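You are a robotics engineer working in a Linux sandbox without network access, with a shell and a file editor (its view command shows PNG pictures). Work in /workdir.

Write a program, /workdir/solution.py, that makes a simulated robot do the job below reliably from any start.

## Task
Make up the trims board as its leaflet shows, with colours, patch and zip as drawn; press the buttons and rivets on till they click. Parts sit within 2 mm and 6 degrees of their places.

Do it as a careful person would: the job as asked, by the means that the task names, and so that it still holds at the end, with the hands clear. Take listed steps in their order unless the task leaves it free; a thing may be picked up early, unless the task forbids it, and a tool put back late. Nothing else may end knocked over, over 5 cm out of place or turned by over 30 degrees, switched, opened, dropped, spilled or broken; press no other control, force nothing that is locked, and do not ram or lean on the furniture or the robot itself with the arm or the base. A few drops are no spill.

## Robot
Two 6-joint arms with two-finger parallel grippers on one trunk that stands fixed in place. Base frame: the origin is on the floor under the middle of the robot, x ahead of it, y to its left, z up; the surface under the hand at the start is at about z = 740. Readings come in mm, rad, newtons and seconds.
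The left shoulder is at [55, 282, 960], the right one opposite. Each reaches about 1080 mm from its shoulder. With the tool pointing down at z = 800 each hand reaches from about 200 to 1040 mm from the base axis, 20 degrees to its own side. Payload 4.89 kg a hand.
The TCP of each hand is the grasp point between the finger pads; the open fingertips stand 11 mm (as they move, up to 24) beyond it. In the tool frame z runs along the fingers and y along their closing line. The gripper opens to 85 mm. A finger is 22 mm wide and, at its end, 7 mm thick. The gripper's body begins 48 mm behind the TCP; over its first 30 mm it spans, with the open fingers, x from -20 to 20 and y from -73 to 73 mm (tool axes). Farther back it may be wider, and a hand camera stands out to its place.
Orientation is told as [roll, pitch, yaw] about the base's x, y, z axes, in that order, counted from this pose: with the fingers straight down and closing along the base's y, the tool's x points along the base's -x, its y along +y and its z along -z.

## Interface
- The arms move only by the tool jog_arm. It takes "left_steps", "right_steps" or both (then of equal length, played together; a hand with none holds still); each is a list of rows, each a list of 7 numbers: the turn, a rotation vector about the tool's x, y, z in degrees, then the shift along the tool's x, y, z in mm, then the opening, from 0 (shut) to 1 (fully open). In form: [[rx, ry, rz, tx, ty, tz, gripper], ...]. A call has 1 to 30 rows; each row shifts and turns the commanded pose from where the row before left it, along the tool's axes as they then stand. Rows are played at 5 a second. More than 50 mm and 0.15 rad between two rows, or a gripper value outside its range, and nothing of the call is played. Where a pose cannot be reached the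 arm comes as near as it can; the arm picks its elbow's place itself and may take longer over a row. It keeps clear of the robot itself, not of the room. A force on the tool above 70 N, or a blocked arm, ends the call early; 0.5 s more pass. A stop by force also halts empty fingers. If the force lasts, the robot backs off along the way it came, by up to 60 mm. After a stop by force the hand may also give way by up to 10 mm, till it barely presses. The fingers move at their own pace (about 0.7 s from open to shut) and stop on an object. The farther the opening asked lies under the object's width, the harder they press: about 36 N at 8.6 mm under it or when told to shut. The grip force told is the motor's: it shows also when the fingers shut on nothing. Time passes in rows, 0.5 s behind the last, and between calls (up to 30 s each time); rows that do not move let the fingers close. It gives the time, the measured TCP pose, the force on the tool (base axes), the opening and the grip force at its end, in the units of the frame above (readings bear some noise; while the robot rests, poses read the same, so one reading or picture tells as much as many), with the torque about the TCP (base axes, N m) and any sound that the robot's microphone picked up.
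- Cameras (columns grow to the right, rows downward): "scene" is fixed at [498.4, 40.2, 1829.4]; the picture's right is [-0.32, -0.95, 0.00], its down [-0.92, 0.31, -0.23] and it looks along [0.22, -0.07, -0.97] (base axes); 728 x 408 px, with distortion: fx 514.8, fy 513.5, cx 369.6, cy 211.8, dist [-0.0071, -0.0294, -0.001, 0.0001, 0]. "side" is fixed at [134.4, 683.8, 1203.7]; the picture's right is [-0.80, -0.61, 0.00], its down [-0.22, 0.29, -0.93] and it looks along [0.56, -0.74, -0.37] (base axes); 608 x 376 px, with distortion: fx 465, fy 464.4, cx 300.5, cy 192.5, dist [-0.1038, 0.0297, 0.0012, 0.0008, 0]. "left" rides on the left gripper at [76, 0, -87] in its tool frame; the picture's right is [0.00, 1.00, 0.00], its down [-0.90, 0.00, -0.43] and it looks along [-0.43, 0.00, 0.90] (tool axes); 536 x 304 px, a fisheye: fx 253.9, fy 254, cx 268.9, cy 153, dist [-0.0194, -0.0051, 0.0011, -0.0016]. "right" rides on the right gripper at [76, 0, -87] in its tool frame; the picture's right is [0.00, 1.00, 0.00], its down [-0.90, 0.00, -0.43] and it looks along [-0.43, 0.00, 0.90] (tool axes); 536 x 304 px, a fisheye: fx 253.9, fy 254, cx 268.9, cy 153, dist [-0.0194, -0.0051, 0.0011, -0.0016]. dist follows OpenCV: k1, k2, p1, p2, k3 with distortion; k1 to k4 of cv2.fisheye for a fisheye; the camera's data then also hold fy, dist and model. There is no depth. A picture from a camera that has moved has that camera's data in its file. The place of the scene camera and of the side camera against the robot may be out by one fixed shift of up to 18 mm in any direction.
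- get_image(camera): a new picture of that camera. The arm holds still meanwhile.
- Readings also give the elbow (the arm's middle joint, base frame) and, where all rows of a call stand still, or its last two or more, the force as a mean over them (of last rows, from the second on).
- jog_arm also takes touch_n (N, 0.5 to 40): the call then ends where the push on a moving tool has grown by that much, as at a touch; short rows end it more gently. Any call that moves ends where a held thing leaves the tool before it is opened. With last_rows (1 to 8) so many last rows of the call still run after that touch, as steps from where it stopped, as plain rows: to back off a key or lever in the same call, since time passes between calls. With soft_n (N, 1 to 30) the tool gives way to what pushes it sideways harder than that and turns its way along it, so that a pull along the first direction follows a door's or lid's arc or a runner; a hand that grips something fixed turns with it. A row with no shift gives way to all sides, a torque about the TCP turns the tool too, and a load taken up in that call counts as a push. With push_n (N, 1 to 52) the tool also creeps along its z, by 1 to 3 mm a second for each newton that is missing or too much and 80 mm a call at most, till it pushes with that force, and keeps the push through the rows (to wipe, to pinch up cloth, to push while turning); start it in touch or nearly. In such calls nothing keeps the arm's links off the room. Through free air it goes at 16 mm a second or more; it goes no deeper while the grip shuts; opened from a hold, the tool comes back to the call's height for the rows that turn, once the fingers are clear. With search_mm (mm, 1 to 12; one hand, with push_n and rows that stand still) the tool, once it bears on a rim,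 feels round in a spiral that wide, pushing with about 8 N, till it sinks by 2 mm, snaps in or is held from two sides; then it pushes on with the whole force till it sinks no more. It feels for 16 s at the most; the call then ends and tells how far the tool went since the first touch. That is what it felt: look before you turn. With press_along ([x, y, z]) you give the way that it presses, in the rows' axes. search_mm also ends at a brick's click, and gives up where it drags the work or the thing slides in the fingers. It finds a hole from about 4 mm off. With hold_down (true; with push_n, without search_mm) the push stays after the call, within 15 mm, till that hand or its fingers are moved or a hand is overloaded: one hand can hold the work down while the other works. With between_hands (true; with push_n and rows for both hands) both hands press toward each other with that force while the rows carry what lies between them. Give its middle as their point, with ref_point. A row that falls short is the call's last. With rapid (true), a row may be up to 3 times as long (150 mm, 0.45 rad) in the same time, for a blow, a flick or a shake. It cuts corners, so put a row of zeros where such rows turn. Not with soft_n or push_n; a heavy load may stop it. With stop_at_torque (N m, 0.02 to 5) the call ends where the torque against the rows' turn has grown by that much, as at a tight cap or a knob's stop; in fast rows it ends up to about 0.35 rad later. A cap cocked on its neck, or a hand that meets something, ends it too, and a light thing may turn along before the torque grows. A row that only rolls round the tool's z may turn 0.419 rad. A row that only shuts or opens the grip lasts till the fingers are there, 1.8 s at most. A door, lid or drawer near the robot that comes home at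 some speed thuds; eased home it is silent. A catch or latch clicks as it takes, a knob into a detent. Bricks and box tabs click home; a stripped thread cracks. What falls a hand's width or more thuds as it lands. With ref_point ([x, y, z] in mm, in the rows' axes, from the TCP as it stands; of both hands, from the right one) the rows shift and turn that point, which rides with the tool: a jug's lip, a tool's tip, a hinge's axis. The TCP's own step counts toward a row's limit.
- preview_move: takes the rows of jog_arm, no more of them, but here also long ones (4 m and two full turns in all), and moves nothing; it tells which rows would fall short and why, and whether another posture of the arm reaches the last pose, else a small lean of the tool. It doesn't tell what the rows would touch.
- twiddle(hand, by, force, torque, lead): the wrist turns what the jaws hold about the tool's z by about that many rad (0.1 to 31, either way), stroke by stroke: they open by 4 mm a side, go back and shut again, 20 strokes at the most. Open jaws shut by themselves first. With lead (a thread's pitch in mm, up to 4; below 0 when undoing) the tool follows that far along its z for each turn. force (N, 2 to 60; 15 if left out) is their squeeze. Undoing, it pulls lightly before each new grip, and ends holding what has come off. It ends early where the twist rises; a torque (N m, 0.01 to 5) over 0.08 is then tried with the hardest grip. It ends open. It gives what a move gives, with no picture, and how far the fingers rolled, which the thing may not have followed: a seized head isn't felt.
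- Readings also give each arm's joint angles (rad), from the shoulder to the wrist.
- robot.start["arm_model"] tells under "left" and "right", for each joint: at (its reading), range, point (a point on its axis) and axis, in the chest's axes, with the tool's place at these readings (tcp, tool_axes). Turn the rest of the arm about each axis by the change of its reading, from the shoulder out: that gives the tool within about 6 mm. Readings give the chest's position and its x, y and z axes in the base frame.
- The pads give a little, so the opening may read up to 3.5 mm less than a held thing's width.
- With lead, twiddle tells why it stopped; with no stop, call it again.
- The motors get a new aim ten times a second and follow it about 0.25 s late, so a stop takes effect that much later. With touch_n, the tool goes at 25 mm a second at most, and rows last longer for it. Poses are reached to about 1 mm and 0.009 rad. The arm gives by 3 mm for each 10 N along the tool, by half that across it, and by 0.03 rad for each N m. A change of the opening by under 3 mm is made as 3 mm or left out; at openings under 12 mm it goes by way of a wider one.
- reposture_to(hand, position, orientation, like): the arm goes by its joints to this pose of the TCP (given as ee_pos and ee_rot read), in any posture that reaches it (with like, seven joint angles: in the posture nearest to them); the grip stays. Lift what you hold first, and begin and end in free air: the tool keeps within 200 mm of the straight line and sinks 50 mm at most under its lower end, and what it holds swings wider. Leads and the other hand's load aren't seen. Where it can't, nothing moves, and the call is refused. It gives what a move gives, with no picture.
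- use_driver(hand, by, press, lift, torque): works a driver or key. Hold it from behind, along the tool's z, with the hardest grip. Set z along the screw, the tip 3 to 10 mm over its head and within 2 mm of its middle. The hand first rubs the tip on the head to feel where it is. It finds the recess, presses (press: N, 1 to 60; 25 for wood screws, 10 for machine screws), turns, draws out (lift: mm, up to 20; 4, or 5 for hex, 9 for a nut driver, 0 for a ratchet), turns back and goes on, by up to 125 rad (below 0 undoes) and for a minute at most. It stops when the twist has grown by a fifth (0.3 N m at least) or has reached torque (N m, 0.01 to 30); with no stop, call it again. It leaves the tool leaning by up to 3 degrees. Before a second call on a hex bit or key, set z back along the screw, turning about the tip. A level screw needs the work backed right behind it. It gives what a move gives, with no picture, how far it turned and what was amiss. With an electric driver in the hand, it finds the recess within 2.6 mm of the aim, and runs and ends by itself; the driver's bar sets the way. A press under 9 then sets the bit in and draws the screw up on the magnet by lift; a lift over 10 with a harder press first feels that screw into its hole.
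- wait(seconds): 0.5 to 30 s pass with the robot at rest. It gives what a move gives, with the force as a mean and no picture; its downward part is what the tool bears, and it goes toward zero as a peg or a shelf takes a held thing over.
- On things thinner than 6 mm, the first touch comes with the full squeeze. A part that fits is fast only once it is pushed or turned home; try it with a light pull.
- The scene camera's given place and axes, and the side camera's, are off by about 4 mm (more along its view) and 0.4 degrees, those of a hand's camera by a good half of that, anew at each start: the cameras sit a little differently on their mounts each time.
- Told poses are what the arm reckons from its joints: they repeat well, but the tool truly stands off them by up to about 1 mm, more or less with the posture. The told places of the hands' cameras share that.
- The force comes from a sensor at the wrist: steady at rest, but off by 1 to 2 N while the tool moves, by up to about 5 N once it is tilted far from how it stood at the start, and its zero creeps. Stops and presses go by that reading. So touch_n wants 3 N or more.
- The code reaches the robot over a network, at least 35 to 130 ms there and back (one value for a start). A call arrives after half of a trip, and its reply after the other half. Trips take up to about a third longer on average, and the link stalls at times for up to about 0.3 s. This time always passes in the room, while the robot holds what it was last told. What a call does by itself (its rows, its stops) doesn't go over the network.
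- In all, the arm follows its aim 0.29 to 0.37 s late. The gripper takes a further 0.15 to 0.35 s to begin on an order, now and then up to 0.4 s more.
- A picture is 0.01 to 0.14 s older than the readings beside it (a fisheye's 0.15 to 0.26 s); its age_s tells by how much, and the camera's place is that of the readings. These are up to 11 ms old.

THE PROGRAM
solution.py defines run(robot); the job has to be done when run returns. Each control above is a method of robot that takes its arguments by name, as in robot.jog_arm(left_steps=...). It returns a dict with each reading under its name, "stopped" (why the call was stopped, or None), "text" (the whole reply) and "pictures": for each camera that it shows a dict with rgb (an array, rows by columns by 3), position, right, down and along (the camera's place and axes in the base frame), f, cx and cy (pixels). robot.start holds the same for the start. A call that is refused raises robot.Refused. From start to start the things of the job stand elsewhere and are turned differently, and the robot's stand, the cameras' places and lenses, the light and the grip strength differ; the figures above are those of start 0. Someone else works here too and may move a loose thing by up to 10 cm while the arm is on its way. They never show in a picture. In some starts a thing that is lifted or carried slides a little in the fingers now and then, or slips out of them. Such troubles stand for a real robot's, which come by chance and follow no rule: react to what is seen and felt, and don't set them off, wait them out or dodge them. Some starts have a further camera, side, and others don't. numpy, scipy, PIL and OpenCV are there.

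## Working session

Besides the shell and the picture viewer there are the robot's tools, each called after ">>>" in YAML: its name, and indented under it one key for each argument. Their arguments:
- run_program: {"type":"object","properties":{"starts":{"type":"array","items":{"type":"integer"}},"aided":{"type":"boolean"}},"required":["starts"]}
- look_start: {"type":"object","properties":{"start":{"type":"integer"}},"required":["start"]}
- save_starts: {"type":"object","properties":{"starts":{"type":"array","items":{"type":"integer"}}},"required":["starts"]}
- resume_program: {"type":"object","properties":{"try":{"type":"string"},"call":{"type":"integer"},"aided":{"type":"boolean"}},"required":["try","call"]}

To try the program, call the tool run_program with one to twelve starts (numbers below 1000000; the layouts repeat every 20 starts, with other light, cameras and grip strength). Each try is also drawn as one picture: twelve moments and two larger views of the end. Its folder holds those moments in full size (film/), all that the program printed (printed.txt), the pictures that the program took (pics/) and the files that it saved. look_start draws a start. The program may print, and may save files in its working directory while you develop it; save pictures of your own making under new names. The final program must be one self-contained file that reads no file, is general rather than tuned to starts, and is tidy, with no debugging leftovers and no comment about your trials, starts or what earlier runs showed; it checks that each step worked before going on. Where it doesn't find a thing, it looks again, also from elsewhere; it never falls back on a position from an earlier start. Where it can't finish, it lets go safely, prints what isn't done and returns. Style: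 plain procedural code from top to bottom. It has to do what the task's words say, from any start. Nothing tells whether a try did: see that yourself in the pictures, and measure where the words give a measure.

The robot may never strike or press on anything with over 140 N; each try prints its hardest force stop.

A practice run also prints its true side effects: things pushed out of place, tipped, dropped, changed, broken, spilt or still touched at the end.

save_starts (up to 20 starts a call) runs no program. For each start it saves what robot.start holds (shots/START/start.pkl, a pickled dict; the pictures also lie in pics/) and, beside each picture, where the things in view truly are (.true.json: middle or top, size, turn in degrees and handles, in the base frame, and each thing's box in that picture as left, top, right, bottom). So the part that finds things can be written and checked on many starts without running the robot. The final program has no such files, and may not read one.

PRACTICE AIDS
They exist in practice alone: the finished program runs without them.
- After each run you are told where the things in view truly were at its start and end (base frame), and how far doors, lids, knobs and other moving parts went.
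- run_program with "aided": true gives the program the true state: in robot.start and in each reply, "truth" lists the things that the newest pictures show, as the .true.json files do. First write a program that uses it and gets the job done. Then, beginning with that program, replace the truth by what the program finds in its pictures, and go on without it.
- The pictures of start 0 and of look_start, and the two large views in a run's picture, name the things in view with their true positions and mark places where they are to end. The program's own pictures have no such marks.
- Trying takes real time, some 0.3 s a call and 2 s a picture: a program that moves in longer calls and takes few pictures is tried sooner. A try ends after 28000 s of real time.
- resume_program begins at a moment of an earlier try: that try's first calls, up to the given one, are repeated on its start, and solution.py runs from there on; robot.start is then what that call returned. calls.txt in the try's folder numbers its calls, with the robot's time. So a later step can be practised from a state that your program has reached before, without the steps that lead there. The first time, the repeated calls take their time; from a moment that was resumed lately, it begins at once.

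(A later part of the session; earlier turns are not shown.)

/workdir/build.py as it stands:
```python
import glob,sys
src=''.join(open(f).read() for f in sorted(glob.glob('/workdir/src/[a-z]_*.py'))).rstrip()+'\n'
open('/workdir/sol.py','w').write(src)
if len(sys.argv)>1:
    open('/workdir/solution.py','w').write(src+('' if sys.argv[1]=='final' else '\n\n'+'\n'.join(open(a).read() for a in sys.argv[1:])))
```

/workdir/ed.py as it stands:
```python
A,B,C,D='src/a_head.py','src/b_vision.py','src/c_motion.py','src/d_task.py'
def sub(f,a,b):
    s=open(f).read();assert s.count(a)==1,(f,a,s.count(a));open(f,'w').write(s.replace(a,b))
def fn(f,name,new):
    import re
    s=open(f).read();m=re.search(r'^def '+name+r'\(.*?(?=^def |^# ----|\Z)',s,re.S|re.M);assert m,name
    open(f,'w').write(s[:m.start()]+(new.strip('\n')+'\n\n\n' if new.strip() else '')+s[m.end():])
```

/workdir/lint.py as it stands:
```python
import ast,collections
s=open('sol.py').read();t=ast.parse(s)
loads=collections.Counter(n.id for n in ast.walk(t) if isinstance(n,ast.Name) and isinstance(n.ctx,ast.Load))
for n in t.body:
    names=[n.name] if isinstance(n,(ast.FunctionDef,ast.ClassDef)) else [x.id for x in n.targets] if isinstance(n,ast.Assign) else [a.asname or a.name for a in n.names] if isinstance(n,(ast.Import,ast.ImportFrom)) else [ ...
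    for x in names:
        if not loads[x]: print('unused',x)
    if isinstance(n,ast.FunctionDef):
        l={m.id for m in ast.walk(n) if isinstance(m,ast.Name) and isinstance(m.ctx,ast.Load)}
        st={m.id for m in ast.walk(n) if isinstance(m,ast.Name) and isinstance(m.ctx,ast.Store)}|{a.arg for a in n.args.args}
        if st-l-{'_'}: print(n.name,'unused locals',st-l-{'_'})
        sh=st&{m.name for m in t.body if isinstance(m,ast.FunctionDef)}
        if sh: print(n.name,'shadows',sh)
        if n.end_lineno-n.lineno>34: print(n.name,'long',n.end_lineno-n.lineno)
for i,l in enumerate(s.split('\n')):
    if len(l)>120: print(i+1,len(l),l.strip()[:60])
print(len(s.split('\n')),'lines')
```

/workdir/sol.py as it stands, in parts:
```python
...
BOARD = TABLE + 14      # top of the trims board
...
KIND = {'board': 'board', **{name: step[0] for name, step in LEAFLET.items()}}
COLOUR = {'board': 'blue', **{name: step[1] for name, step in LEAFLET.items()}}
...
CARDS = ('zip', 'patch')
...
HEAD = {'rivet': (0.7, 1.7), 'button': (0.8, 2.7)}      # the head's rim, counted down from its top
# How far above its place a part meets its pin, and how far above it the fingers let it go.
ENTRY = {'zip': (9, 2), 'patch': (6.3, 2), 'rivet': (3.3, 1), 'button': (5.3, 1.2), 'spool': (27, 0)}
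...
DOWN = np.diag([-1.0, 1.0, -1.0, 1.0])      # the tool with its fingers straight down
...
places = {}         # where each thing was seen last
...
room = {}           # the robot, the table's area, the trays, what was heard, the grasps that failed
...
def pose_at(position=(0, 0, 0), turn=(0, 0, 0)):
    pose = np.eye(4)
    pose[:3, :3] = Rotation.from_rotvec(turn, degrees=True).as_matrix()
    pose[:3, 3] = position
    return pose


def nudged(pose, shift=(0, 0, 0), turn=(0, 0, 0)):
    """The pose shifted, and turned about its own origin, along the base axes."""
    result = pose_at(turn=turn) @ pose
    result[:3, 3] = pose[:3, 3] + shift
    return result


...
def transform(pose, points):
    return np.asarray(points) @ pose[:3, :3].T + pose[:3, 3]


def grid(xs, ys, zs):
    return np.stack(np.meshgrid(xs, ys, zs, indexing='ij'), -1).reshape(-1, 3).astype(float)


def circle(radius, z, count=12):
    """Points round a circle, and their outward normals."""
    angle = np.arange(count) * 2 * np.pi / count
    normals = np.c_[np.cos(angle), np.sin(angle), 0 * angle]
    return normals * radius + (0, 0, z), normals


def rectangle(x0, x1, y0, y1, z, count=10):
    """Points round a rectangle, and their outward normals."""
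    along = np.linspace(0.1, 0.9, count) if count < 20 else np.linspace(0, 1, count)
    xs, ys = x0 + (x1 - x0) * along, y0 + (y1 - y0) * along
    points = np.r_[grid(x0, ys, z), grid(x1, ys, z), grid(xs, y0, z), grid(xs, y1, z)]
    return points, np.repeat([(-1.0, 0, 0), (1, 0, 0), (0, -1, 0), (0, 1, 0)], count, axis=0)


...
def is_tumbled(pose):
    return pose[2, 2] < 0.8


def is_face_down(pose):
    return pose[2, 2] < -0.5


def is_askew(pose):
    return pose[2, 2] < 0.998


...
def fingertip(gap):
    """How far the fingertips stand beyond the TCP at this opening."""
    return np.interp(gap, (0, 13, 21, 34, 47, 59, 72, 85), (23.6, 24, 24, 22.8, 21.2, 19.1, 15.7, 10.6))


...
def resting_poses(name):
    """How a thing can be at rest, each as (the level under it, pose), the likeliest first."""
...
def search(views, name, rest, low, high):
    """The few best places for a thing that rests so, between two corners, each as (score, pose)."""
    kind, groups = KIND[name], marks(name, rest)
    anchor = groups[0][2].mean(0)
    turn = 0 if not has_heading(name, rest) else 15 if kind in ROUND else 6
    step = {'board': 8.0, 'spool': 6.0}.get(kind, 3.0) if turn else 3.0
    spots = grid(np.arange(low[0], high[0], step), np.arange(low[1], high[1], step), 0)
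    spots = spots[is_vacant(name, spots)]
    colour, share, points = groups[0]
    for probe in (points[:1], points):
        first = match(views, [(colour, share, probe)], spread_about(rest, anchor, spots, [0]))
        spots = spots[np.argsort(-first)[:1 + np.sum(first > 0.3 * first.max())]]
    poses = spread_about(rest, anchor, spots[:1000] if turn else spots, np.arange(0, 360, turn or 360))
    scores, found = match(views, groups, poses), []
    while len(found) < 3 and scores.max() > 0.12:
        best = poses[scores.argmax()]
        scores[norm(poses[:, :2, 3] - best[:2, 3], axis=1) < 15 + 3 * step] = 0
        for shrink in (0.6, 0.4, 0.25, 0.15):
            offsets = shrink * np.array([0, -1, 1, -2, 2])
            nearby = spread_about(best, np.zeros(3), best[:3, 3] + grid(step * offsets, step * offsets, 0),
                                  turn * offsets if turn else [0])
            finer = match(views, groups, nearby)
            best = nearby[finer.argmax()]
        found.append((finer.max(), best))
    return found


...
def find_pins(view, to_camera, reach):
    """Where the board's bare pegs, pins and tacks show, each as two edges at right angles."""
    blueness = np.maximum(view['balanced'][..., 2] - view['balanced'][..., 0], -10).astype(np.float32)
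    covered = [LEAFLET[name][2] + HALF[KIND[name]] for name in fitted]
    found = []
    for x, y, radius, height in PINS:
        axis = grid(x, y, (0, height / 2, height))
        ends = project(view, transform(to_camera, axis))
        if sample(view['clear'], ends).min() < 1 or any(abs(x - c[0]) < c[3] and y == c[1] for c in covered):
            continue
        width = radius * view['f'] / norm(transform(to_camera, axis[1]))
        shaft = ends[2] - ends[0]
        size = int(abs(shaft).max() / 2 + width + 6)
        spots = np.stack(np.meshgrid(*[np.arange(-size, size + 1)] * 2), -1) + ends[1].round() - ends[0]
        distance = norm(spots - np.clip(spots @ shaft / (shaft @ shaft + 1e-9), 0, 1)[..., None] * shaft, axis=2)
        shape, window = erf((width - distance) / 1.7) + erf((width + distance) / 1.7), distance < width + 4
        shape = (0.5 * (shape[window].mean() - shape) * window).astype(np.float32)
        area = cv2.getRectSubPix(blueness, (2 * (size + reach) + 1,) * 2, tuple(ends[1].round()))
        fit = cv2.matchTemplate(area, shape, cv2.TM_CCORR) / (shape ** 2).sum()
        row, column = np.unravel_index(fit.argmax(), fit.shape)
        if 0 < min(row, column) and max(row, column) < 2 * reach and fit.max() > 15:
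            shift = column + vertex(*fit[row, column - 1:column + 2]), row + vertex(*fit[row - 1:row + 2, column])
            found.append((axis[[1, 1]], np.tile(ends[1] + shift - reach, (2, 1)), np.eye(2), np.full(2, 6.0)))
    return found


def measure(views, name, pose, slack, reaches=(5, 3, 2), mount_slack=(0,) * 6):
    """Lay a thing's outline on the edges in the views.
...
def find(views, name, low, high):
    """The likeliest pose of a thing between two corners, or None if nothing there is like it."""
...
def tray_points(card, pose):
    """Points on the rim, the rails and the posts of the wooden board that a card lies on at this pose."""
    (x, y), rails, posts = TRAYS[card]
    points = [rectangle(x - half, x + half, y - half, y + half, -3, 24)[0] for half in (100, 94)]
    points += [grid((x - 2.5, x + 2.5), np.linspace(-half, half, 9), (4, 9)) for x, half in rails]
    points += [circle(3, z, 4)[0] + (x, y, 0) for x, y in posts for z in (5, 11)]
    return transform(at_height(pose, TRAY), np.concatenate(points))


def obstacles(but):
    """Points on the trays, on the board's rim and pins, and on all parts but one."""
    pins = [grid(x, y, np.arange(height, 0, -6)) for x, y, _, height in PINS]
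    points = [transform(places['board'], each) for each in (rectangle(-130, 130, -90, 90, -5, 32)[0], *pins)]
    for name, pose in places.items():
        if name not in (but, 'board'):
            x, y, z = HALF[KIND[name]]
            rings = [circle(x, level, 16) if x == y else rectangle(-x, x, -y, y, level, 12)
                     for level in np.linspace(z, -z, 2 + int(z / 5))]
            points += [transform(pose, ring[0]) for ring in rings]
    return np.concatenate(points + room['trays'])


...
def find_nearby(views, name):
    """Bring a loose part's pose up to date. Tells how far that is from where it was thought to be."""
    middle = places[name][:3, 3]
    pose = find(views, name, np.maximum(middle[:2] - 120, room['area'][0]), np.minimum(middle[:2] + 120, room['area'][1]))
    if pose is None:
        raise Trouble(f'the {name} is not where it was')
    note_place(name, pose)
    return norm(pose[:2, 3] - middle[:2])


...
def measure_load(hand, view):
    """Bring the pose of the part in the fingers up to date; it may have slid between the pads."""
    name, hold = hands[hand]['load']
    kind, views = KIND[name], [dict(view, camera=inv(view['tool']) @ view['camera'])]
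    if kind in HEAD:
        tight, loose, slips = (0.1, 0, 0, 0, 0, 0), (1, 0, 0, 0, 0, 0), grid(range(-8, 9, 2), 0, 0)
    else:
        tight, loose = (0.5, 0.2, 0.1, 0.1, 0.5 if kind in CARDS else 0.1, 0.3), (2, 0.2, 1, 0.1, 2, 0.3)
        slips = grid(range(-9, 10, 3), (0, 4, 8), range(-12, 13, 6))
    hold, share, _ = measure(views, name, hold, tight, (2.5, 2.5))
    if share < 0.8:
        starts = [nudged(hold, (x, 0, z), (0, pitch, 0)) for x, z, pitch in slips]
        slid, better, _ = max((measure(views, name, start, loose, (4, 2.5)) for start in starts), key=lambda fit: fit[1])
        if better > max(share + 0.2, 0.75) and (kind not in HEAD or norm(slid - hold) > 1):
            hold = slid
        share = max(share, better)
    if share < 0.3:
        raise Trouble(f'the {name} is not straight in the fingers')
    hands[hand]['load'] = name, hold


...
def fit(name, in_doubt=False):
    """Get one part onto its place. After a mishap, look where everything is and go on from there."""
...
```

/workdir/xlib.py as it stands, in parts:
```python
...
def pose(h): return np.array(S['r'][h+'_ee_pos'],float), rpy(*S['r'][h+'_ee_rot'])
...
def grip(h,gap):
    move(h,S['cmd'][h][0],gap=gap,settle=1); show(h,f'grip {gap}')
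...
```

```bash
cd /workdir && python3 - <<'E'
from ed import *
fn(A,'rectangle','''
def rectangle(x0, x1, y0, y1, z, count=10, inset=0.1):
    """Points round a rectangle, leaving out a share of each side at the corners, and their normals."""
    along = np.linspace(inset, 1 - inset, count)
    xs, ys = x0 + (x1 - x0) * along, y0 + (y1 - y0) * along
    points = np.r_[grid(x0, ys, z), grid(x1, ys, z), grid(xs, y0, z), grid(xs, y1, z)]
    return points, np.repeat([(-1.0, 0, 0), (1, 0, 0), (0, -1, 0), (0, 1, 0)], count, axis=0)
''')
sub(C,"-3, 24)[0]","-3, 24, inset=0)[0]")
sub(C,'''    points = [transform(places['board'], each) for each in (rectangle(-130, 130, -90, 90, -5, 32)[0], *pins)]
''','''    rim = rectangle(-130, 130, -90, 90, -5, 32, inset=0)[0]
    points = [transform(places['board'], each) for each in (rim, *pins)]
''')
fn(B,'marks','''
def card_marks(kind, colour, pose):
    if is_face_down(pose):
        x, y, z = HALF[kind]
        return [(colour, 1, circle(y - 5, -z)[0]),
                (colour, 0.9, rectangle(4 - x, x - 4, 4 - y, y - 4, -z, 4)[0]),
                (colour, 0, rectangle(-5 - x, x + 5, -5 - y, y + 5, -z, 4)[0])]
    if kind == 'zip':
        return [('red', 1, circle(2, 6, 4)[0] + (-39, 0, 0)),
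                ('blue', 0.9, grid((-20, 5, 30, 58), (-9, 9), 2)),
                (colour, 0.9, grid((-76, -69, 69, 76), (-10, 10), 1.5))]
    return [('red', 0.8, circle(1, 1.5, 4)[0] + (0, -17, 0)),
            ('red', 1, grid(np.linspace(-27, 27, 8), -17, 1.5)),
            ('red', 0, rectangle(-34, 34, -24, -10, 1.5, 3)[0]),
            (colour, 0.9, grid((-32, -16, 0, 16, 32), (-7, 4, 21), 1.5))]


def spool_marks(colour, pose):
    if not is_tumbled(pose):
        end = np.r_[circle(8, 27.5, 6)[0], circle(12.5, 27.5)[0]]
        return [('cream', 1, end), ('hole', 0, end), ('hole', 0.8, circle(1, 27.5, 4)[0]),
                (colour, 0.75, *circle(13, 4)), (colour, 0.7, *circle(12, -3))]
    around = np.r_[grid(0, (-23, 23), (-18, 0, 18)), grid(0, (-9, 9), (-38, 38))]
    thread = np.r_[circle(13, -18)[0], circle(13, 18)[0]]
    away, outward = (each / norm(each, axis=1)[:, None] for each in (around + (25, 0, 0), thread * (1, 1, 0)))
    return [(colour, 1, np.r_[grid(10, (-7, 7), (-7, 7)), grid(12, 0, (-10, 0, 10))]),
            (colour, 1, thread, outward), (colour, 0, around, away), ('ground', 0.8, around, away)]


def stud_marks(kind, colour, pose):
    radius, _, top = HALF[kind]
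    if colour == 'silver' and pose[2, 3] < BOARD + 2:
        colour = 'white'    # only this narrower range tells silver from the grey table
    if 0.8 > pose[2, 2] > -0.8:
        rings = (2, 0.5, 4), (0.65 * radius, top - 1.8, 8), (2.5, 1.5 - top, 4)
        body = [(colour, 1, circle(*ring)[0]) for ring in rings]
    else:
        rings = (0.3 * radius, top, 4), (0.7 * radius, top - 1, 8), (0.9 * radius, top - 2, 6)
        body = [(colour, 0.9, np.concatenate([circle(*ring)[0] for ring in rings]))]
    around = circle(radius + 5, 0)[0] @ pose[:3, :3] + (0, 0, (top - 1) * pose[2, 2] ** 2)
    return [*body, (colour, 0, around), ('ground', 0.9, around)]


def marks(name, pose):
    """What tells a thing: groups of (colour, share of the points that show it, points).

    A share of 0 stands for points that must not show it. Points with normals count only where
    they face the camera. The first group looks alike at any yaw.
    """
    kind, colour = KIND[name], COLOUR[name]
    if kind in CARDS:
        return card_marks(kind, colour, pose)
    if kind in HEAD:
        return stud_marks(kind, colour, pose)
    if kind == 'spool':
        return spool_marks(colour, pose)
    return [(colour, 1, np.r_[circle(40, 0)[0], circle(80, 0)[0]]),
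            (colour, 1, rectangle(-125, 125, -85, 85, 0, 4)[0]),
            (colour, 0, rectangle(-138, 138, -98, 98, -5, 4)[0]),
            ('white', 1, rectangle(57, 119, 27, 75, 0, 2)[0])]
''')
fn(C,'holds','''
def level_grips(kind):
    """Grips on a part that rests the right way up. Where there is little room, the hand leans."""
    height, depth = GRIP[kind]
    return [(abs(along) / 12 + abs(lean) / 6 + min(lean, 0) ** 2 / 60 + 2 * less,
             lean, -8 * np.sin(np.radians(lean)), depth - less, pose_at((along, 0, -height), (0, 0, turn)))
            for lean in range(-32, 33, 8) for along in ALONG.get(kind, (0,)) for less in (0, 2)
            for turn in ((0, 180) if kind in CARDS else (0,))]


def askew_card_grips(kind, pose):
    """Grips on a card that is propped up. One that is face down is taken by an end, to be turned over."""
    over = pose_at(turn=(0, 180 * is_face_down(pose), 0))
    pitch, roll = np.degrees(np.arcsin((pose @ over)[2, :2]))
    choices = [(abs(along) / 12 + abs(lean) / 3, lean, along) for lean in (0, 16, -16) for along in ALONG[kind]]
    if is_face_down(pose):
        choices = [(0, -38, HALF[kind][0] - 14)] + [(cost + 15, lean, along) for cost, lean, along in choices]
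    grips = []
    for (cost, lean, along), less, way, kept in itertools.product(choices, (0, 2), (1, -1), (1, 0.5, 0)):
        turn = pose_at(turn=(0, 0, 90 - 90 * way)) @ pose_at(turn=(kept * roll, -pitch, 0))
        depth = HALF[kind][1] * abs(kept * pose[2, 1]) + 2 - less
        grips.append((cost + 2 * (less - kept), lean, -9.5 * np.sign(lean), depth,
                      turn @ pose_at((way * along, 0, 0)) @ over))
    return grips


def tumbled_grips(kind, pose):
    """Grips on a round part that has tumbled, leaning one way so that leaning the other sets it up."""
    if kind == 'spool':
        return [(abs(lean + 25) / 5 + (7 - depth) / 2 + abs(roll) / 5, lean, 3, depth,
                 pose_at((12, 0, 0), (roll, 0, 0)) @ pose_at(turn=(0, -90, 0)) @ pose_at(turn=(end, 0, 0)))
                for lean in (-25, -18) for end in (0, 180)
                for depth, roll in ((7, 0), (4, 0), (2, 0), (4, 15), (4, -15))]
    tilt, head = np.degrees(np.arccos(max(pose[2, 2], -1))), (0, 0, -GRIP[kind][0])
    if is_face_down(pose):
        return [(cost, lean, -9.5 * np.sign(lean), 1.5, pose_at(turn=(0, 180, 0)) @ pose_at(head))
                for cost, lean in ((0, -35), (2, -25), (4, 55), (15, 0))]
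    return [(abs(lean + tilt / 2) / 6, way * lean, 0, 2.5,
             pose_at(turn=(0, -way * tilt, 0)) @ pose_at(head, (0, 0, 90 - 90 * way)))
            for lean in (-28, -16, -4) for way in (1, -1)]


def holds(name, pose):
    """The ways to hold a part, each as (cost, the part's pose in the tool frame), cheapest first.

    A grip tells: its cost; how the hand leans about its closing line (a positive lean lifts the
    camera's side); how far off the pads' middle and how deep behind the fingertips they meet the
    part; and the part's pose, counted from that point.
    """
    kind = KIND[name]
    if not is_askew(pose):
        grips = level_grips(kind)
    else:
        grips = askew_card_grips(kind, pose) if kind in CARDS else tumbled_grips(kind, pose)
    tip = fingertip(2 * HALF[kind][1])
    return [(cost, pose_at((off, 0, tip - depth), (0, -lean, 0)) @ DOWN @ part)
            for cost, lean, off, depth, part in sorted(grips, key=lambda grip: grip[0])]
''')
sub(A,'''# How far above its place a part meets''','''# Where the pads take a part: how far above its middle, and how deep behind the fingertips.
GRIP = {'zip': (0, 3), 'patch': (0, 3), 'rivet': (2, 3), 'button': (3, 3.5), 'spool': (20, 14)}
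ALONG = {'zip': (0, 16, -16, 31, -31), 'patch': (0, 14, -14, 24, -24)}      # and where along a card
# How far above its place a part meets''')
sub(A,'''HALF = {'zip\'''','''# Half the size of each kind of part, and the height of what it comes on.
HALF = {'zip\'''')
sub(D,'''    pose = find(views, name, np.maximum(middle[:2] - 120, room['area'][0]), np.minimum(middle[:2] + 120, room['area'][1]))
''','''    pose = find(views, name, *np.clip((middle[:2] - 120, middle[:2] + 120), *room['area']))
''')
sub(D,'''        slid, better, _ = max((measure(views, name, start, loose, (4, 2.5)) for start in starts), key=lambda fit: fit[1])
''','''        results = [measure(views, name, start, loose, (4, 2.5)) for start in starts]
        slid, better, _ = max(results, key=lambda result: result[1])
''')
s=open(B).read();a=s.index('        fit = cv2.matchTemplate');b=s.index('    return found',a)
import re
t=re.sub(r'\bfit\b','dip',s[a:b]);open(B,'w').write(s[:a]+t+s[b:])
E
python3 build.py; python3 lint.py; cat src_024/*.py > old_sol.py; cat > t25.py <<'E'
import old_sol as o, sol as s, numpy as np
rng=np.random.default_rng(0)
for n in s.KIND:
    for _,r in s.resting_poses(n):
        for P in (r,s.nudged(r,turn=rng.normal(0,8,3))):
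            for a,b in zip(o.marks(n,P),s.marks(n,P)): assert a[:2]==b[:2] and all(np.allclose(x,y) for x,y in zip(a[2:],b[2:])),n
            if n!='board':
                A,B=o.holds(n,P),s.holds(n,P);assert len(A)==len(B)
                assert np.allclose(sorted(a[0] for a in A),sorted(b[0] for b in B)) and np.allclose(sum(a[1]*a[0] for a in A),sum(a[1]*a[0] for a in B)),n
print('same')
E
python3 t25.py
```

```text
measure long 35
unused run
1501 lines
same
```

```bash
cd /workdir && python3 build.py && python3 lint.py; python3 build.py final && wc -l solution.py && sed -n 1,420p solution.py
```

```text
measure long 35
unused run
1501 lines
1500 solution.py
"""Make up the trims board: zip, patch, rivets, buttons, spools, in the leaflet's order.

Lengths are in mm, angles in degrees, forces in N. A pose is a 4 x 4 matrix in the base frame.
"""
import itertools
import re

import cv2
import numpy as np
from numpy.linalg import inv, norm
from scipy.ndimage import map_coordinates
from scipy.spatial.transform import Rotation
from scipy.special import erf

# ---------------------------------------------------------------- the things of the job

TABLE = 740.0
TRAY = TABLE + 8        # top of the two wooden boards that the parts come on
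BOARD = TABLE + 14      # top of the trims board

# The leaflet, step by step: kind, colour, and the middle of the part in the board's frame.
# That frame lies in the middle of the board's top, with the label toward +x, +y.
LEAFLET = {
    'zip': ('zip', 'cream', (-40, -2, 1.5)),
    'patch': ('patch', 'tan', (87, -45, 1.5)),
    'first rivet': ('rivet', 'copper', (61, -45, 6.5)),
    'second rivet': ('rivet', 'copper', (113, -45, 6.5)),
    'gold button': ('button', 'yellow', (-105, -58, 5.25)),
    'silver button': ('button', 'silver', (-63, -58, 5.25)),
    'black button': ('button', 'black', (-21, -58, 5.25)),
    'red button': ('button', 'red', (21, -58, 5.25)),
    'yellow spool': ('spool', 'yellow', (-98, 57, 27.5)),
    'white spool': ('spool', 'white', (-40, 57, 27.5)),
    'green spool': ('spool', 'green', (18, 57, 27.5)),
}
KIND = {'board': 'board', **{name: step[0] for name, step in LEAFLET.items()}}
COLOUR = {'board': 'blue', **{name: step[1] for name, step in LEAFLET.items()}}
# Half the size of each kind of part, and the height of what it comes on.
HALF = {'zip': (80, 16, 1.5), 'patch': (36, 25, 1.5), 'rivet': (7, 7, 3.5),
        'button': (10, 10, 5.25), 'spool': (16, 16, 27.5)}
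HOLDER = {'zip': TRAY + 9, 'patch': TRAY + 9, 'rivet': TRAY + 8, 'button': TRAY + 8, 'spool': TRAY}
# How a part can lie when it has tumbled: its tilt, and the height of its middle.
TUMBLED = {'zip': ((182.4, 4.9),), 'patch': ((180, 1.5),), 'spool': ((90, 15.3),),
           'button': ((180, 5.25), (49, 6.9)), 'rivet': ((180, 3.5), (61, 5.7))}
CARDS = ('zip', 'patch')
ROUND = ('rivet', 'button', 'spool')
HEAD = {'rivet': (0.7, 1.7), 'button': (0.8, 2.7)}      # the head's rim, counted down from its top
# Where the pads take a part: how far above its middle, and how deep behind the fingertips.
GRIP = {'zip': (0, 3), 'patch': (0, 3), 'rivet': (2, 3), 'button': (3, 3.5), 'spool': (20, 14)}
ALONG = {'zip': (0, 16, -16, 31, -31), 'patch': (0, 14, -14, 24, -24)}      # and where along a card
# How far above its place a part meets its pin, and how far above it the fingers let it go.
ENTRY = {'zip': (9, 2), 'patch': (6.3, 2), 'rivet': (3.3, 1), 'button': (5.3, 1.2), 'spool': (27, 0)}

# What stands up from the board: x, y, radius, height.
PINS = ([(x, 57, 2.7, 27) for x in (-98, -40, 18)] + [(x, -2, 2, 9) for x in (-112, 32)]
        + [(x, -58, 1.1, 5.3) for x in (-105, -63, -21, 21)] + [(x, -45, 1.1, 6.3) for x in (61, 113)])

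# The two wooden boards, each in the frame of the card that comes on it: its middle, its rails
# (x, half length) and its posts (x, y).
TRAYS = {'zip': ((0, 45), ((-50, 20), (50, 20)), ((-65, 95), (0, 95), (65, 95))),
         'patch': ((-50, 40), ((-15, 17), (15, 17)), ((-80, 0), (-125, 0), (25, 95), (-25, 95), (-75, 95), (-125, 95)))}

# Colours as ranges of log(red / green), log(blue / green) and log brightness, all counted
# from the table's colour, and how softly the ranges end.
TONES = {
    'table': ((-0.02, -0.02, -0.7), (0.02, 0.02, 0.6), 0.03),
    'wood': ((0.16, -0.42, -0.8), (0.28, -0.26, 0.6), 0.06),
    'blue': ((-0.35, 0.18, -1.6), (-0.06, 0.60, 0.4), 0.08),
    'cream': ((0.03, -0.20, -0.4), (0.11, -0.09, 1.5), 0.05),
    'white': ((0.03, -0.16, -0.5), (0.09, -0.05, 1.5), 0.03),
    'silver': ((0.01, -0.12, -0.4), (0.08, -0.01, 1.5), 0.07),
    'black': ((-0.04, -0.12, -3.0), (0.12, 0.04, -0.6), 0.08),
    'tan': ((0.27, -0.50, -0.8), (0.36, -0.41, 0.6), 0.05),
    'copper': ((0.45, -0.75, -1.5), (0.90, -0.38, 0.8), 0.10),
    'red': ((0.50, -0.25, -1.5), (1.60, 0.10, 0.8), 0.14),
    'yellow': ((0.05, -1.80, -1.5), (0.38, -0.68, 1.0), 0.12),
    'green': ((-1.20, -0.80, -1.8), (-0.30, -0.25, 0.6), 0.14),
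}
GROUND = ('table', 'wood', 'blue', 'tan', 'white')

# ---------------------------------------------------------------- the robot

SIDE = {'left': 1, 'right': -1}
FULL_GAP = 85.0
CLEAR = TABLE + 85      # hand and load travel above this, over everything on the table
# Rounds of looks over the table: the height, and for each hand its stops (back from the leaflets, aside).
SURVEYS = ((260, ((290, 110), (200, 320))),
           (220, ((170, 130), (300, 350))),
           (190, ((380, 200), (250, 30), (130, 230), (200, 400))))
AWKWARD = 45            # a grasp that costs more than this is not tried
DOWN = np.diag([-1.0, 1.0, -1.0, 1.0])      # the tool with its fingers straight down

hands = {}          # for each hand: commanded pose and opening, readings, camera corrections
places = {}         # where each thing was seen last
fitted = set()      # the parts that are done
snapped = set()     # the buttons and rivets that have clicked
perched = set()     # those that were felt to stand too high on their tacks
room = {}           # the robot, the table's area, the trays, what was heard, the grasps that failed


class Trouble(Exception):
    """A step did not work out."""


class HemmedIn(Trouble):
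    """A part lies where the fingers can't get round it."""


# ---------------------------------------------------------------- geometry

def pose_at(position=(0, 0, 0), turn=(0, 0, 0)):
    pose = np.eye(4)
    pose[:3, :3] = Rotation.from_rotvec(turn, degrees=True).as_matrix()
    pose[:3, 3] = position
    return pose


def nudged(pose, shift=(0, 0, 0), turn=(0, 0, 0)):
    """The pose shifted, and turned about its own origin, along the base axes."""
    result = pose_at(turn=turn) @ pose
    result[:3, 3] = pose[:3, 3] + shift
    return result


def at_height(pose, z):
    return nudged(pose, (0, 0, z - pose[2, 3]))


def turn_between(first, second):
    return Rotation.from_matrix(second[:3, :3] @ first[:3, :3].T).as_rotvec(degrees=True)


def transform(pose, points):
    return np.asarray(points) @ pose[:3, :3].T + pose[:3, 3]


def grid(xs, ys, zs):
    return np.stack(np.meshgrid(xs, ys, zs, indexing='ij'), -1).reshape(-1, 3).astype(float)


def circle(radius, z, count=12):
    """Points round a circle, and their outward normals."""
    angle = np.arange(count) * 2 * np.pi / count
    normals = np.c_[np.cos(angle), np.sin(angle), 0 * angle]
    return normals * radius + (0, 0, z), normals


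def rectangle(x0, x1, y0, y1, z, count=10, inset=0.1):
    """Points round a rectangle, leaving out a share of each side at the corners, and their normals."""
    along = np.linspace(inset, 1 - inset, count)
    xs, ys = x0 + (x1 - x0) * along, y0 + (y1 - y0) * along
    points = np.r_[grid(x0, ys, z), grid(x1, ys, z), grid(xs, y0, z), grid(xs, y1, z)]
    return points, np.repeat([(-1.0, 0, 0), (1, 0, 0), (0, -1, 0), (0, 1, 0)], count, axis=0)


def corners_of(name, pose):
    return transform(pose, grid(*np.outer(HALF[KIND[name]], (-1, 1))))


def is_tumbled(pose):
    return pose[2, 2] < 0.8


def is_face_down(pose):
    return pose[2, 2] < -0.5


def is_askew(pose):
    return pose[2, 2] < 0.998


def has_heading(name, pose):
    """Whether it matters how the thing is turned about the vertical."""
    return KIND[name] not in ROUND or abs(pose[2, 2]) < 0.8


def over_board(pose):
    return bool((abs(transform(inv(places['board']), pose[:3, 3])[:2]) < (130, 90)).all())


def fingertip(gap):
    """How far the fingertips stand beyond the TCP at this opening."""
    return np.interp(gap, (0, 13, 21, 34, 47, 59, 72, 85), (23.6, 24, 24, 22.8, 21.2, 19.1, 15.7, 10.6))


# ---------------------------------------------------------------- pictures

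def camera_pose(picture):
    pose = pose_at(picture['position'])
    pose[:3, :3] = Rotation.from_matrix(np.c_[picture['right'], picture['down'], picture['along']]).as_matrix()
    return pose


def project(view, points):
    """Pixels of points that are given in the frame of a hand's fisheye camera."""
    off_axis = np.hypot(points[..., 0], points[..., 1]) + 1e-9
    angle = np.arctan2(off_axis, points[..., 2])
    scale = angle * np.polyval([*view['dist'][::-1], 1], np.minimum(angle, 1.4) ** 2) / off_axis
    return points[..., :2] * scale[..., None] * (view['f'], view['fy']) + (view['cx'], view['cy'])


def sample(image, pixels):
    return map_coordinates(image, [pixels[..., 1], pixels[..., 0]], order=1, mode='nearest')


def masked(view, solids):
    """The view without the pixels that some convex solids, given by their corners, hide."""
    hidden = np.zeros(view['clear'].shape, np.uint8)
    for corners in solids:
        inside = np.linspace(corners[:, None], corners[None, :], 5).reshape(-1, 3)
        pixels = project(view, transform(inv(view['camera']), inside))
        cv2.fillConvexPoly(hidden, cv2.convexHull(pixels.astype(np.int32)), 1)
    return dict(view, clear=view['clear'] * (1 - cv2.dilate(hidden, np.ones((7, 7), np.uint8))))


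def finger_solids(tool, gap):
    pad, tip = gap / 2, fingertip(gap)
    finger = (11, ((pad, tip), (pad + 7, tip), (pad + 14, tip - 40), (pad, tip - 40)))
    knuckle = (20, ((pad + 3, tip - 36), (pad + 30, tip - 36), (pad + 38, tip - 45),
                    (75, -65), (75, -80), (5, -75), (5, -55)))
    return [transform(tool, [(x, side * y, z) for x in (-width, width) for y, z in profile])
            for side in (1, -1) for width, profile in (finger, knuckle)]


def tones_of(rgb):
    logs = np.log(rgb + 12)
    return np.stack([logs[..., 0] - logs[..., 1], logs[..., 2] - logs[..., 1], np.log(rgb.mean(-1) + 12)], -1)


def table_colour(picture):
    """The camera's colour cast: the commonest greyish colour in front of the robot."""
    points = grid(np.arange(450, 800, 7), np.arange(-350, 350, 7), TABLE)
    pixels = project(picture, transform(inv(camera_pose(picture)), points))
    smooth = cv2.GaussianBlur(picture['rgb'].astype(float), (0, 0), 1.5)
    colours = np.stack([sample(smooth[..., channel], pixels) for channel in range(3)], -1)
    colours = colours[colours[:, 1] > 0.6 * np.median(colours[:, 1])]
    hues, middle = tones_of(colours)[:, :2], np.zeros(2)
    for spread in (0.4, 0.25, 0.15, 0.08):
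        distance = norm(hues - middle, axis=1)
        near = distance < max(spread, np.percentile(distance, 10))
        middle = np.median(hues[near], axis=0)
    colour = np.median(colours[near], axis=0)
    return colour / colour[1]


def prepare(hand, picture):
    """A view: the picture with its camera's corrected pose, its tones and its clear pixels."""
    state = hands[hand]
    view = dict(picture, camera=camera_pose(picture) @ state['mount'], tool=state['pose'], maps={})
    rows, columns = np.indices(picture['rgb'].shape[:2])
    view['clear'] = 1.0 * (np.hypot(columns - view['cx'], rows - view['cy']) < view['f'])
    view['clear'][:3] = view['clear'][-3:] = 0
    smooth = cv2.GaussianBlur(picture['rgb'].astype(float), (0, 0), 0.7)
    view['balanced'] = smooth / state['cast']
    view['light'] = cv2.GaussianBlur((picture['rgb'] / state['cast'] / 255) ** 2.2, (0, 0), 0.7)
    tones = tones_of(view['balanced'])
    tones[smooth.min(-1) > 232, :2] = (0.06, -0.1)      # overexposed pixels count as off-white
    brightness = tones[..., 2] + 0.34 * (tones[..., 1] > 0.15)
    view = masked(view, finger_solids(state['pose'], state['gap']))
    tones[..., 2] -= np.percentile(brightness[view['clear'] > 0], 60)
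    view['maps']['hole'] = np.minimum(cv2.morphologyEx(tones[..., 2], cv2.MORPH_BLACKHAT, np.ones((17, 17))) / 0.6, 1)
    return dict(view, tones=tones)


def likeness(view, colour):
    """For each pixel, from 0 to 1, how like that colour it is."""
    if colour not in view['maps']:
        ranges = [TONES[each] for each in (GROUND if colour == 'ground' else [colour])]
        misses = [(view['tones'] - np.clip(view['tones'], low, high)) / soft for low, high, soft in ranges]
        view['maps'][colour] = np.exp(-(np.square(misses) @ (1, 1, 0.1)).min(0))
    return view['maps'][colour]


# ---------------------------------------------------------------- finding things by colour

def table_area(views):
    """Two corners of the part of the table that lies before the leaflets, or None."""
    xs, ys = np.arange(450, 1150, 2), np.arange(-800, 801, 10)
    rising = compared = bare = seen = 0
    for view in views:
        pixels = project(view, transform(inv(view['camera']), grid(xs, ys, TABLE))).reshape(len(xs), -1, 2)
        light, clear = sample(view['tones'][..., 2], pixels), sample(view['clear'], pixels)
        paper = sample(likeness(view, 'white'), pixels) * (light > 0)
        both = clear[6:] * clear[:-6] * (abs(ys) < 350)
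        rising = rising + (both * paper[6:] * np.clip((light[6:] - light[:-6]) / 0.2, 0, 1)).sum(1)
        compared = compared + both.sum(1)
        bare, seen = bare + clear * sample(likeness(view, 'table'), pixels), seen + clear
    step = rising / np.maximum(compared, 30)
    foot = xs[4 + np.argmax(step > 0.7 * step.max())]
    across = ys[bare[xs < foot].sum(0) > 0.4 * seen[xs < foot].sum(0) + 5]
    if step.max() < 0.25 or len(across) < 5:
        return None
    return np.array([(foot - 480, across.min()), (foot, across.max())], float)


def card_marks(kind, colour, pose):
    if is_face_down(pose):
        x, y, z = HALF[kind]
        return [(colour, 1, circle(y - 5, -z)[0]),
                (colour, 0.9, rectangle(4 - x, x - 4, 4 - y, y - 4, -z, 4)[0]),
                (colour, 0, rectangle(-5 - x, x + 5, -5 - y, y + 5, -z, 4)[0])]
    if kind == 'zip':
        return [('red', 1, circle(2, 6, 4)[0] + (-39, 0, 0)),
                ('blue', 0.9, grid((-20, 5, 30, 58), (-9, 9), 2)),
                (colour, 0.9, grid((-76, -69, 69, 76), (-10, 10), 1.5))]
    return [('red', 0.8, circle(1, 1.5, 4)[0] + (0, -17, 0)),
            ('red', 1, grid(np.linspace(-27, 27, 8), -17, 1.5)),
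            ('red', 0, rectangle(-34, 34, -24, -10, 1.5, 3)[0]),
            (colour, 0.9, grid((-32, -16, 0, 16, 32), (-7, 4, 21), 1.5))]


def spool_marks(colour, pose):
    if not is_tumbled(pose):
        end = np.r_[circle(8, 27.5, 6)[0], circle(12.5, 27.5)[0]]
        return [('cream', 1, end), ('hole', 0, end), ('hole', 0.8, circle(1, 27.5, 4)[0]),
                (colour, 0.75, *circle(13, 4)), (colour, 0.7, *circle(12, -3))]
    around = np.r_[grid(0, (-23, 23), (-18, 0, 18)), grid(0, (-9, 9), (-38, 38))]
    thread = np.r_[circle(13, -18)[0], circle(13, 18)[0]]
    away, outward = (each / norm(each, axis=1)[:, None] for each in (around + (25, 0, 0), thread * (1, 1, 0)))
    return [(colour, 1, np.r_[grid(10, (-7, 7), (-7, 7)), grid(12, 0, (-10, 0, 10))]),
            (colour, 1, thread, outward), (colour, 0, around, away), ('ground', 0.8, around, away)]


def stud_marks(kind, colour, pose):
    radius, _, top = HALF[kind]
    if colour == 'silver' and pose[2, 3] < BOARD + 2:
        colour = 'white'    # only this narrower range tells silver from the grey table
    if 0.8 > pose[2, 2] > -0.8:
        rings = (2, 0.5, 4), (0.65 * radius, top - 1.8, 8), (2.5, 1.5 - top, 4)
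        body = [(colour, 1, circle(*ring)[0]) for ring in rings]
    else:
        rings = (0.3 * radius, top, 4), (0.7 * radius, top - 1, 8), (0.9 * radius, top - 2, 6)
        body = [(colour, 0.9, np.concatenate([circle(*ring)[0] for ring in rings]))]
    around = circle(radius + 5, 0)[0] @ pose[:3, :3] + (0, 0, (top - 1) * pose[2, 2] ** 2)
    return [*body, (colour, 0, around), ('ground', 0.9, around)]


def marks(name, pose):
    """What tells a thing: groups of (colour, share of the points that show it, points).

    A share of 0 stands for points that must not show it. Points with normals count only where
    they face the camera. The first group looks alike at any yaw.
    """
    kind, colour = KIND[name], COLOUR[name]
    if kind in CARDS:
        return card_marks(kind, colour, pose)
    if kind in HEAD:
        return stud_marks(kind, colour, pose)
    if kind == 'spool':
        return spool_marks(colour, pose)
    return [(colour, 1, np.r_[circle(40, 0)[0], circle(80, 0)[0]]),
            (colour, 1, rectangle(-125, 125, -85, 85, 0, 4)[0]),
            (colour, 0, rectangle(-138, 138, -98, 98, -5, 4)[0]),
            ('white', 1, rectangle(57, 119, 27, 75, 0, 2)[0])]


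def match(views, groups, poses, benefit=0):
    """For each of many poses, from 0 to 1, how well the views show those marks there.

    Marks that are out of sight count as missing, or, with the benefit of the doubt, as shown.
    """
    score, turns = np.ones(len(poses)), poses[:, :3, :3].transpose(0, 2, 1)
    for colour, share, points, *normals in groups:
        shown = seen = 0
        for view in views:
            rays = points @ turns + poses[:, None, :3, 3] - view['camera'][:3, 3]
            pixels, distance = project(view, rays @ view['camera'][:3, :3]), norm(rays, axis=2)
            weight = sample(view['clear'], pixels) * np.minimum(350 / distance, 1) ** 5
            if normals:
                weight *= 3 * ((normals[0] @ turns * rays).sum(2) < -0.15 * distance)
            shown = shown + (weight * sample(likeness(view, colour), pixels)).mean(1)
            seen = seen + weight.mean(1)
        shown = (shown + benefit * share * np.maximum(0.08 - seen, 0)) / np.maximum(seen, 0.08)
        score *= np.minimum(shown / share, 1) if share else (1 - shown) ** 2
    return score


def spread_about(pose, anchor, spots, yaws):
    """Copies of the pose with its anchor point on each spot, turned by each yaw."""
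    poses = np.tile([pose_at(turn=(0, 0, yaw)) @ pose for yaw in yaws], (len(spots), 1, 1))
    poses[:, :2, 3] = np.repeat(spots[:, :2], len(yaws), axis=0) - poses[:, :2, :3] @ anchor
    return poses


def resting_poses(name):
    """How a thing can be at rest, each as (the level under it, pose), the likeliest first."""
    kind = KIND[name]
    if kind == 'board':
        return [(TABLE, pose_at((0, 0, BOARD)))]
    rests = [(TRAY, pose_at((0, 0, HOLDER[kind] + HALF[kind][2])))]
    rests += [(level, pose_at((0, 0, level + height), (0, -tilt, 0)))
              for tilt, height in ((0, HALF[kind][2]), *TUMBLED[kind])
              for level in (TABLE, TRAY, BOARD) if tilt or level != HOLDER[kind]]
    return sorted(rests, key=lambda rest: oddness(name, rest[1]))


def nearest_rest(name, pose):
    """Of the resting poses at the same spot and heading, the one that is most like this pose."""
    rests = []
    for _, rest in resting_poses(name):
        turn = pose[:2, :3] @ rest[:2, :3].T
        yaw = np.degrees(np.arctan2(turn[1, 0] - turn[0, 1], np.trace(turn)))
        rests.append(nudged(rest, (*pose[:2, 3], 0), (0, 0, yaw)))
    return min(rests, key=lambda rest: abs(rest[2, 3] - pose[2, 3]) + norm(turn_between(rest, pose)))


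def oddness(name, pose):
    """How much better than at a usual place a thing has to show at this pose to be believed."""
    kind = KIND[name]
    if kind == 'board':
        return 0
    if kind == 'spool':
        return 0.08 * (pose[2, 3] > (TABLE + 19 if is_tumbled(pose) else TRAY + 30))
    if is_tumbled(pose) and has_heading(name, pose):
        return 0.15
    return 0.11 * (is_askew(pose) or abs(pose[2, 3] - HOLDER[kind] - HALF[kind][2]) > 1.5)


def search(views, name, rest, low, high):
    """The few best places for a thing that rests so, between two corners, each as (score, pose)."""
```

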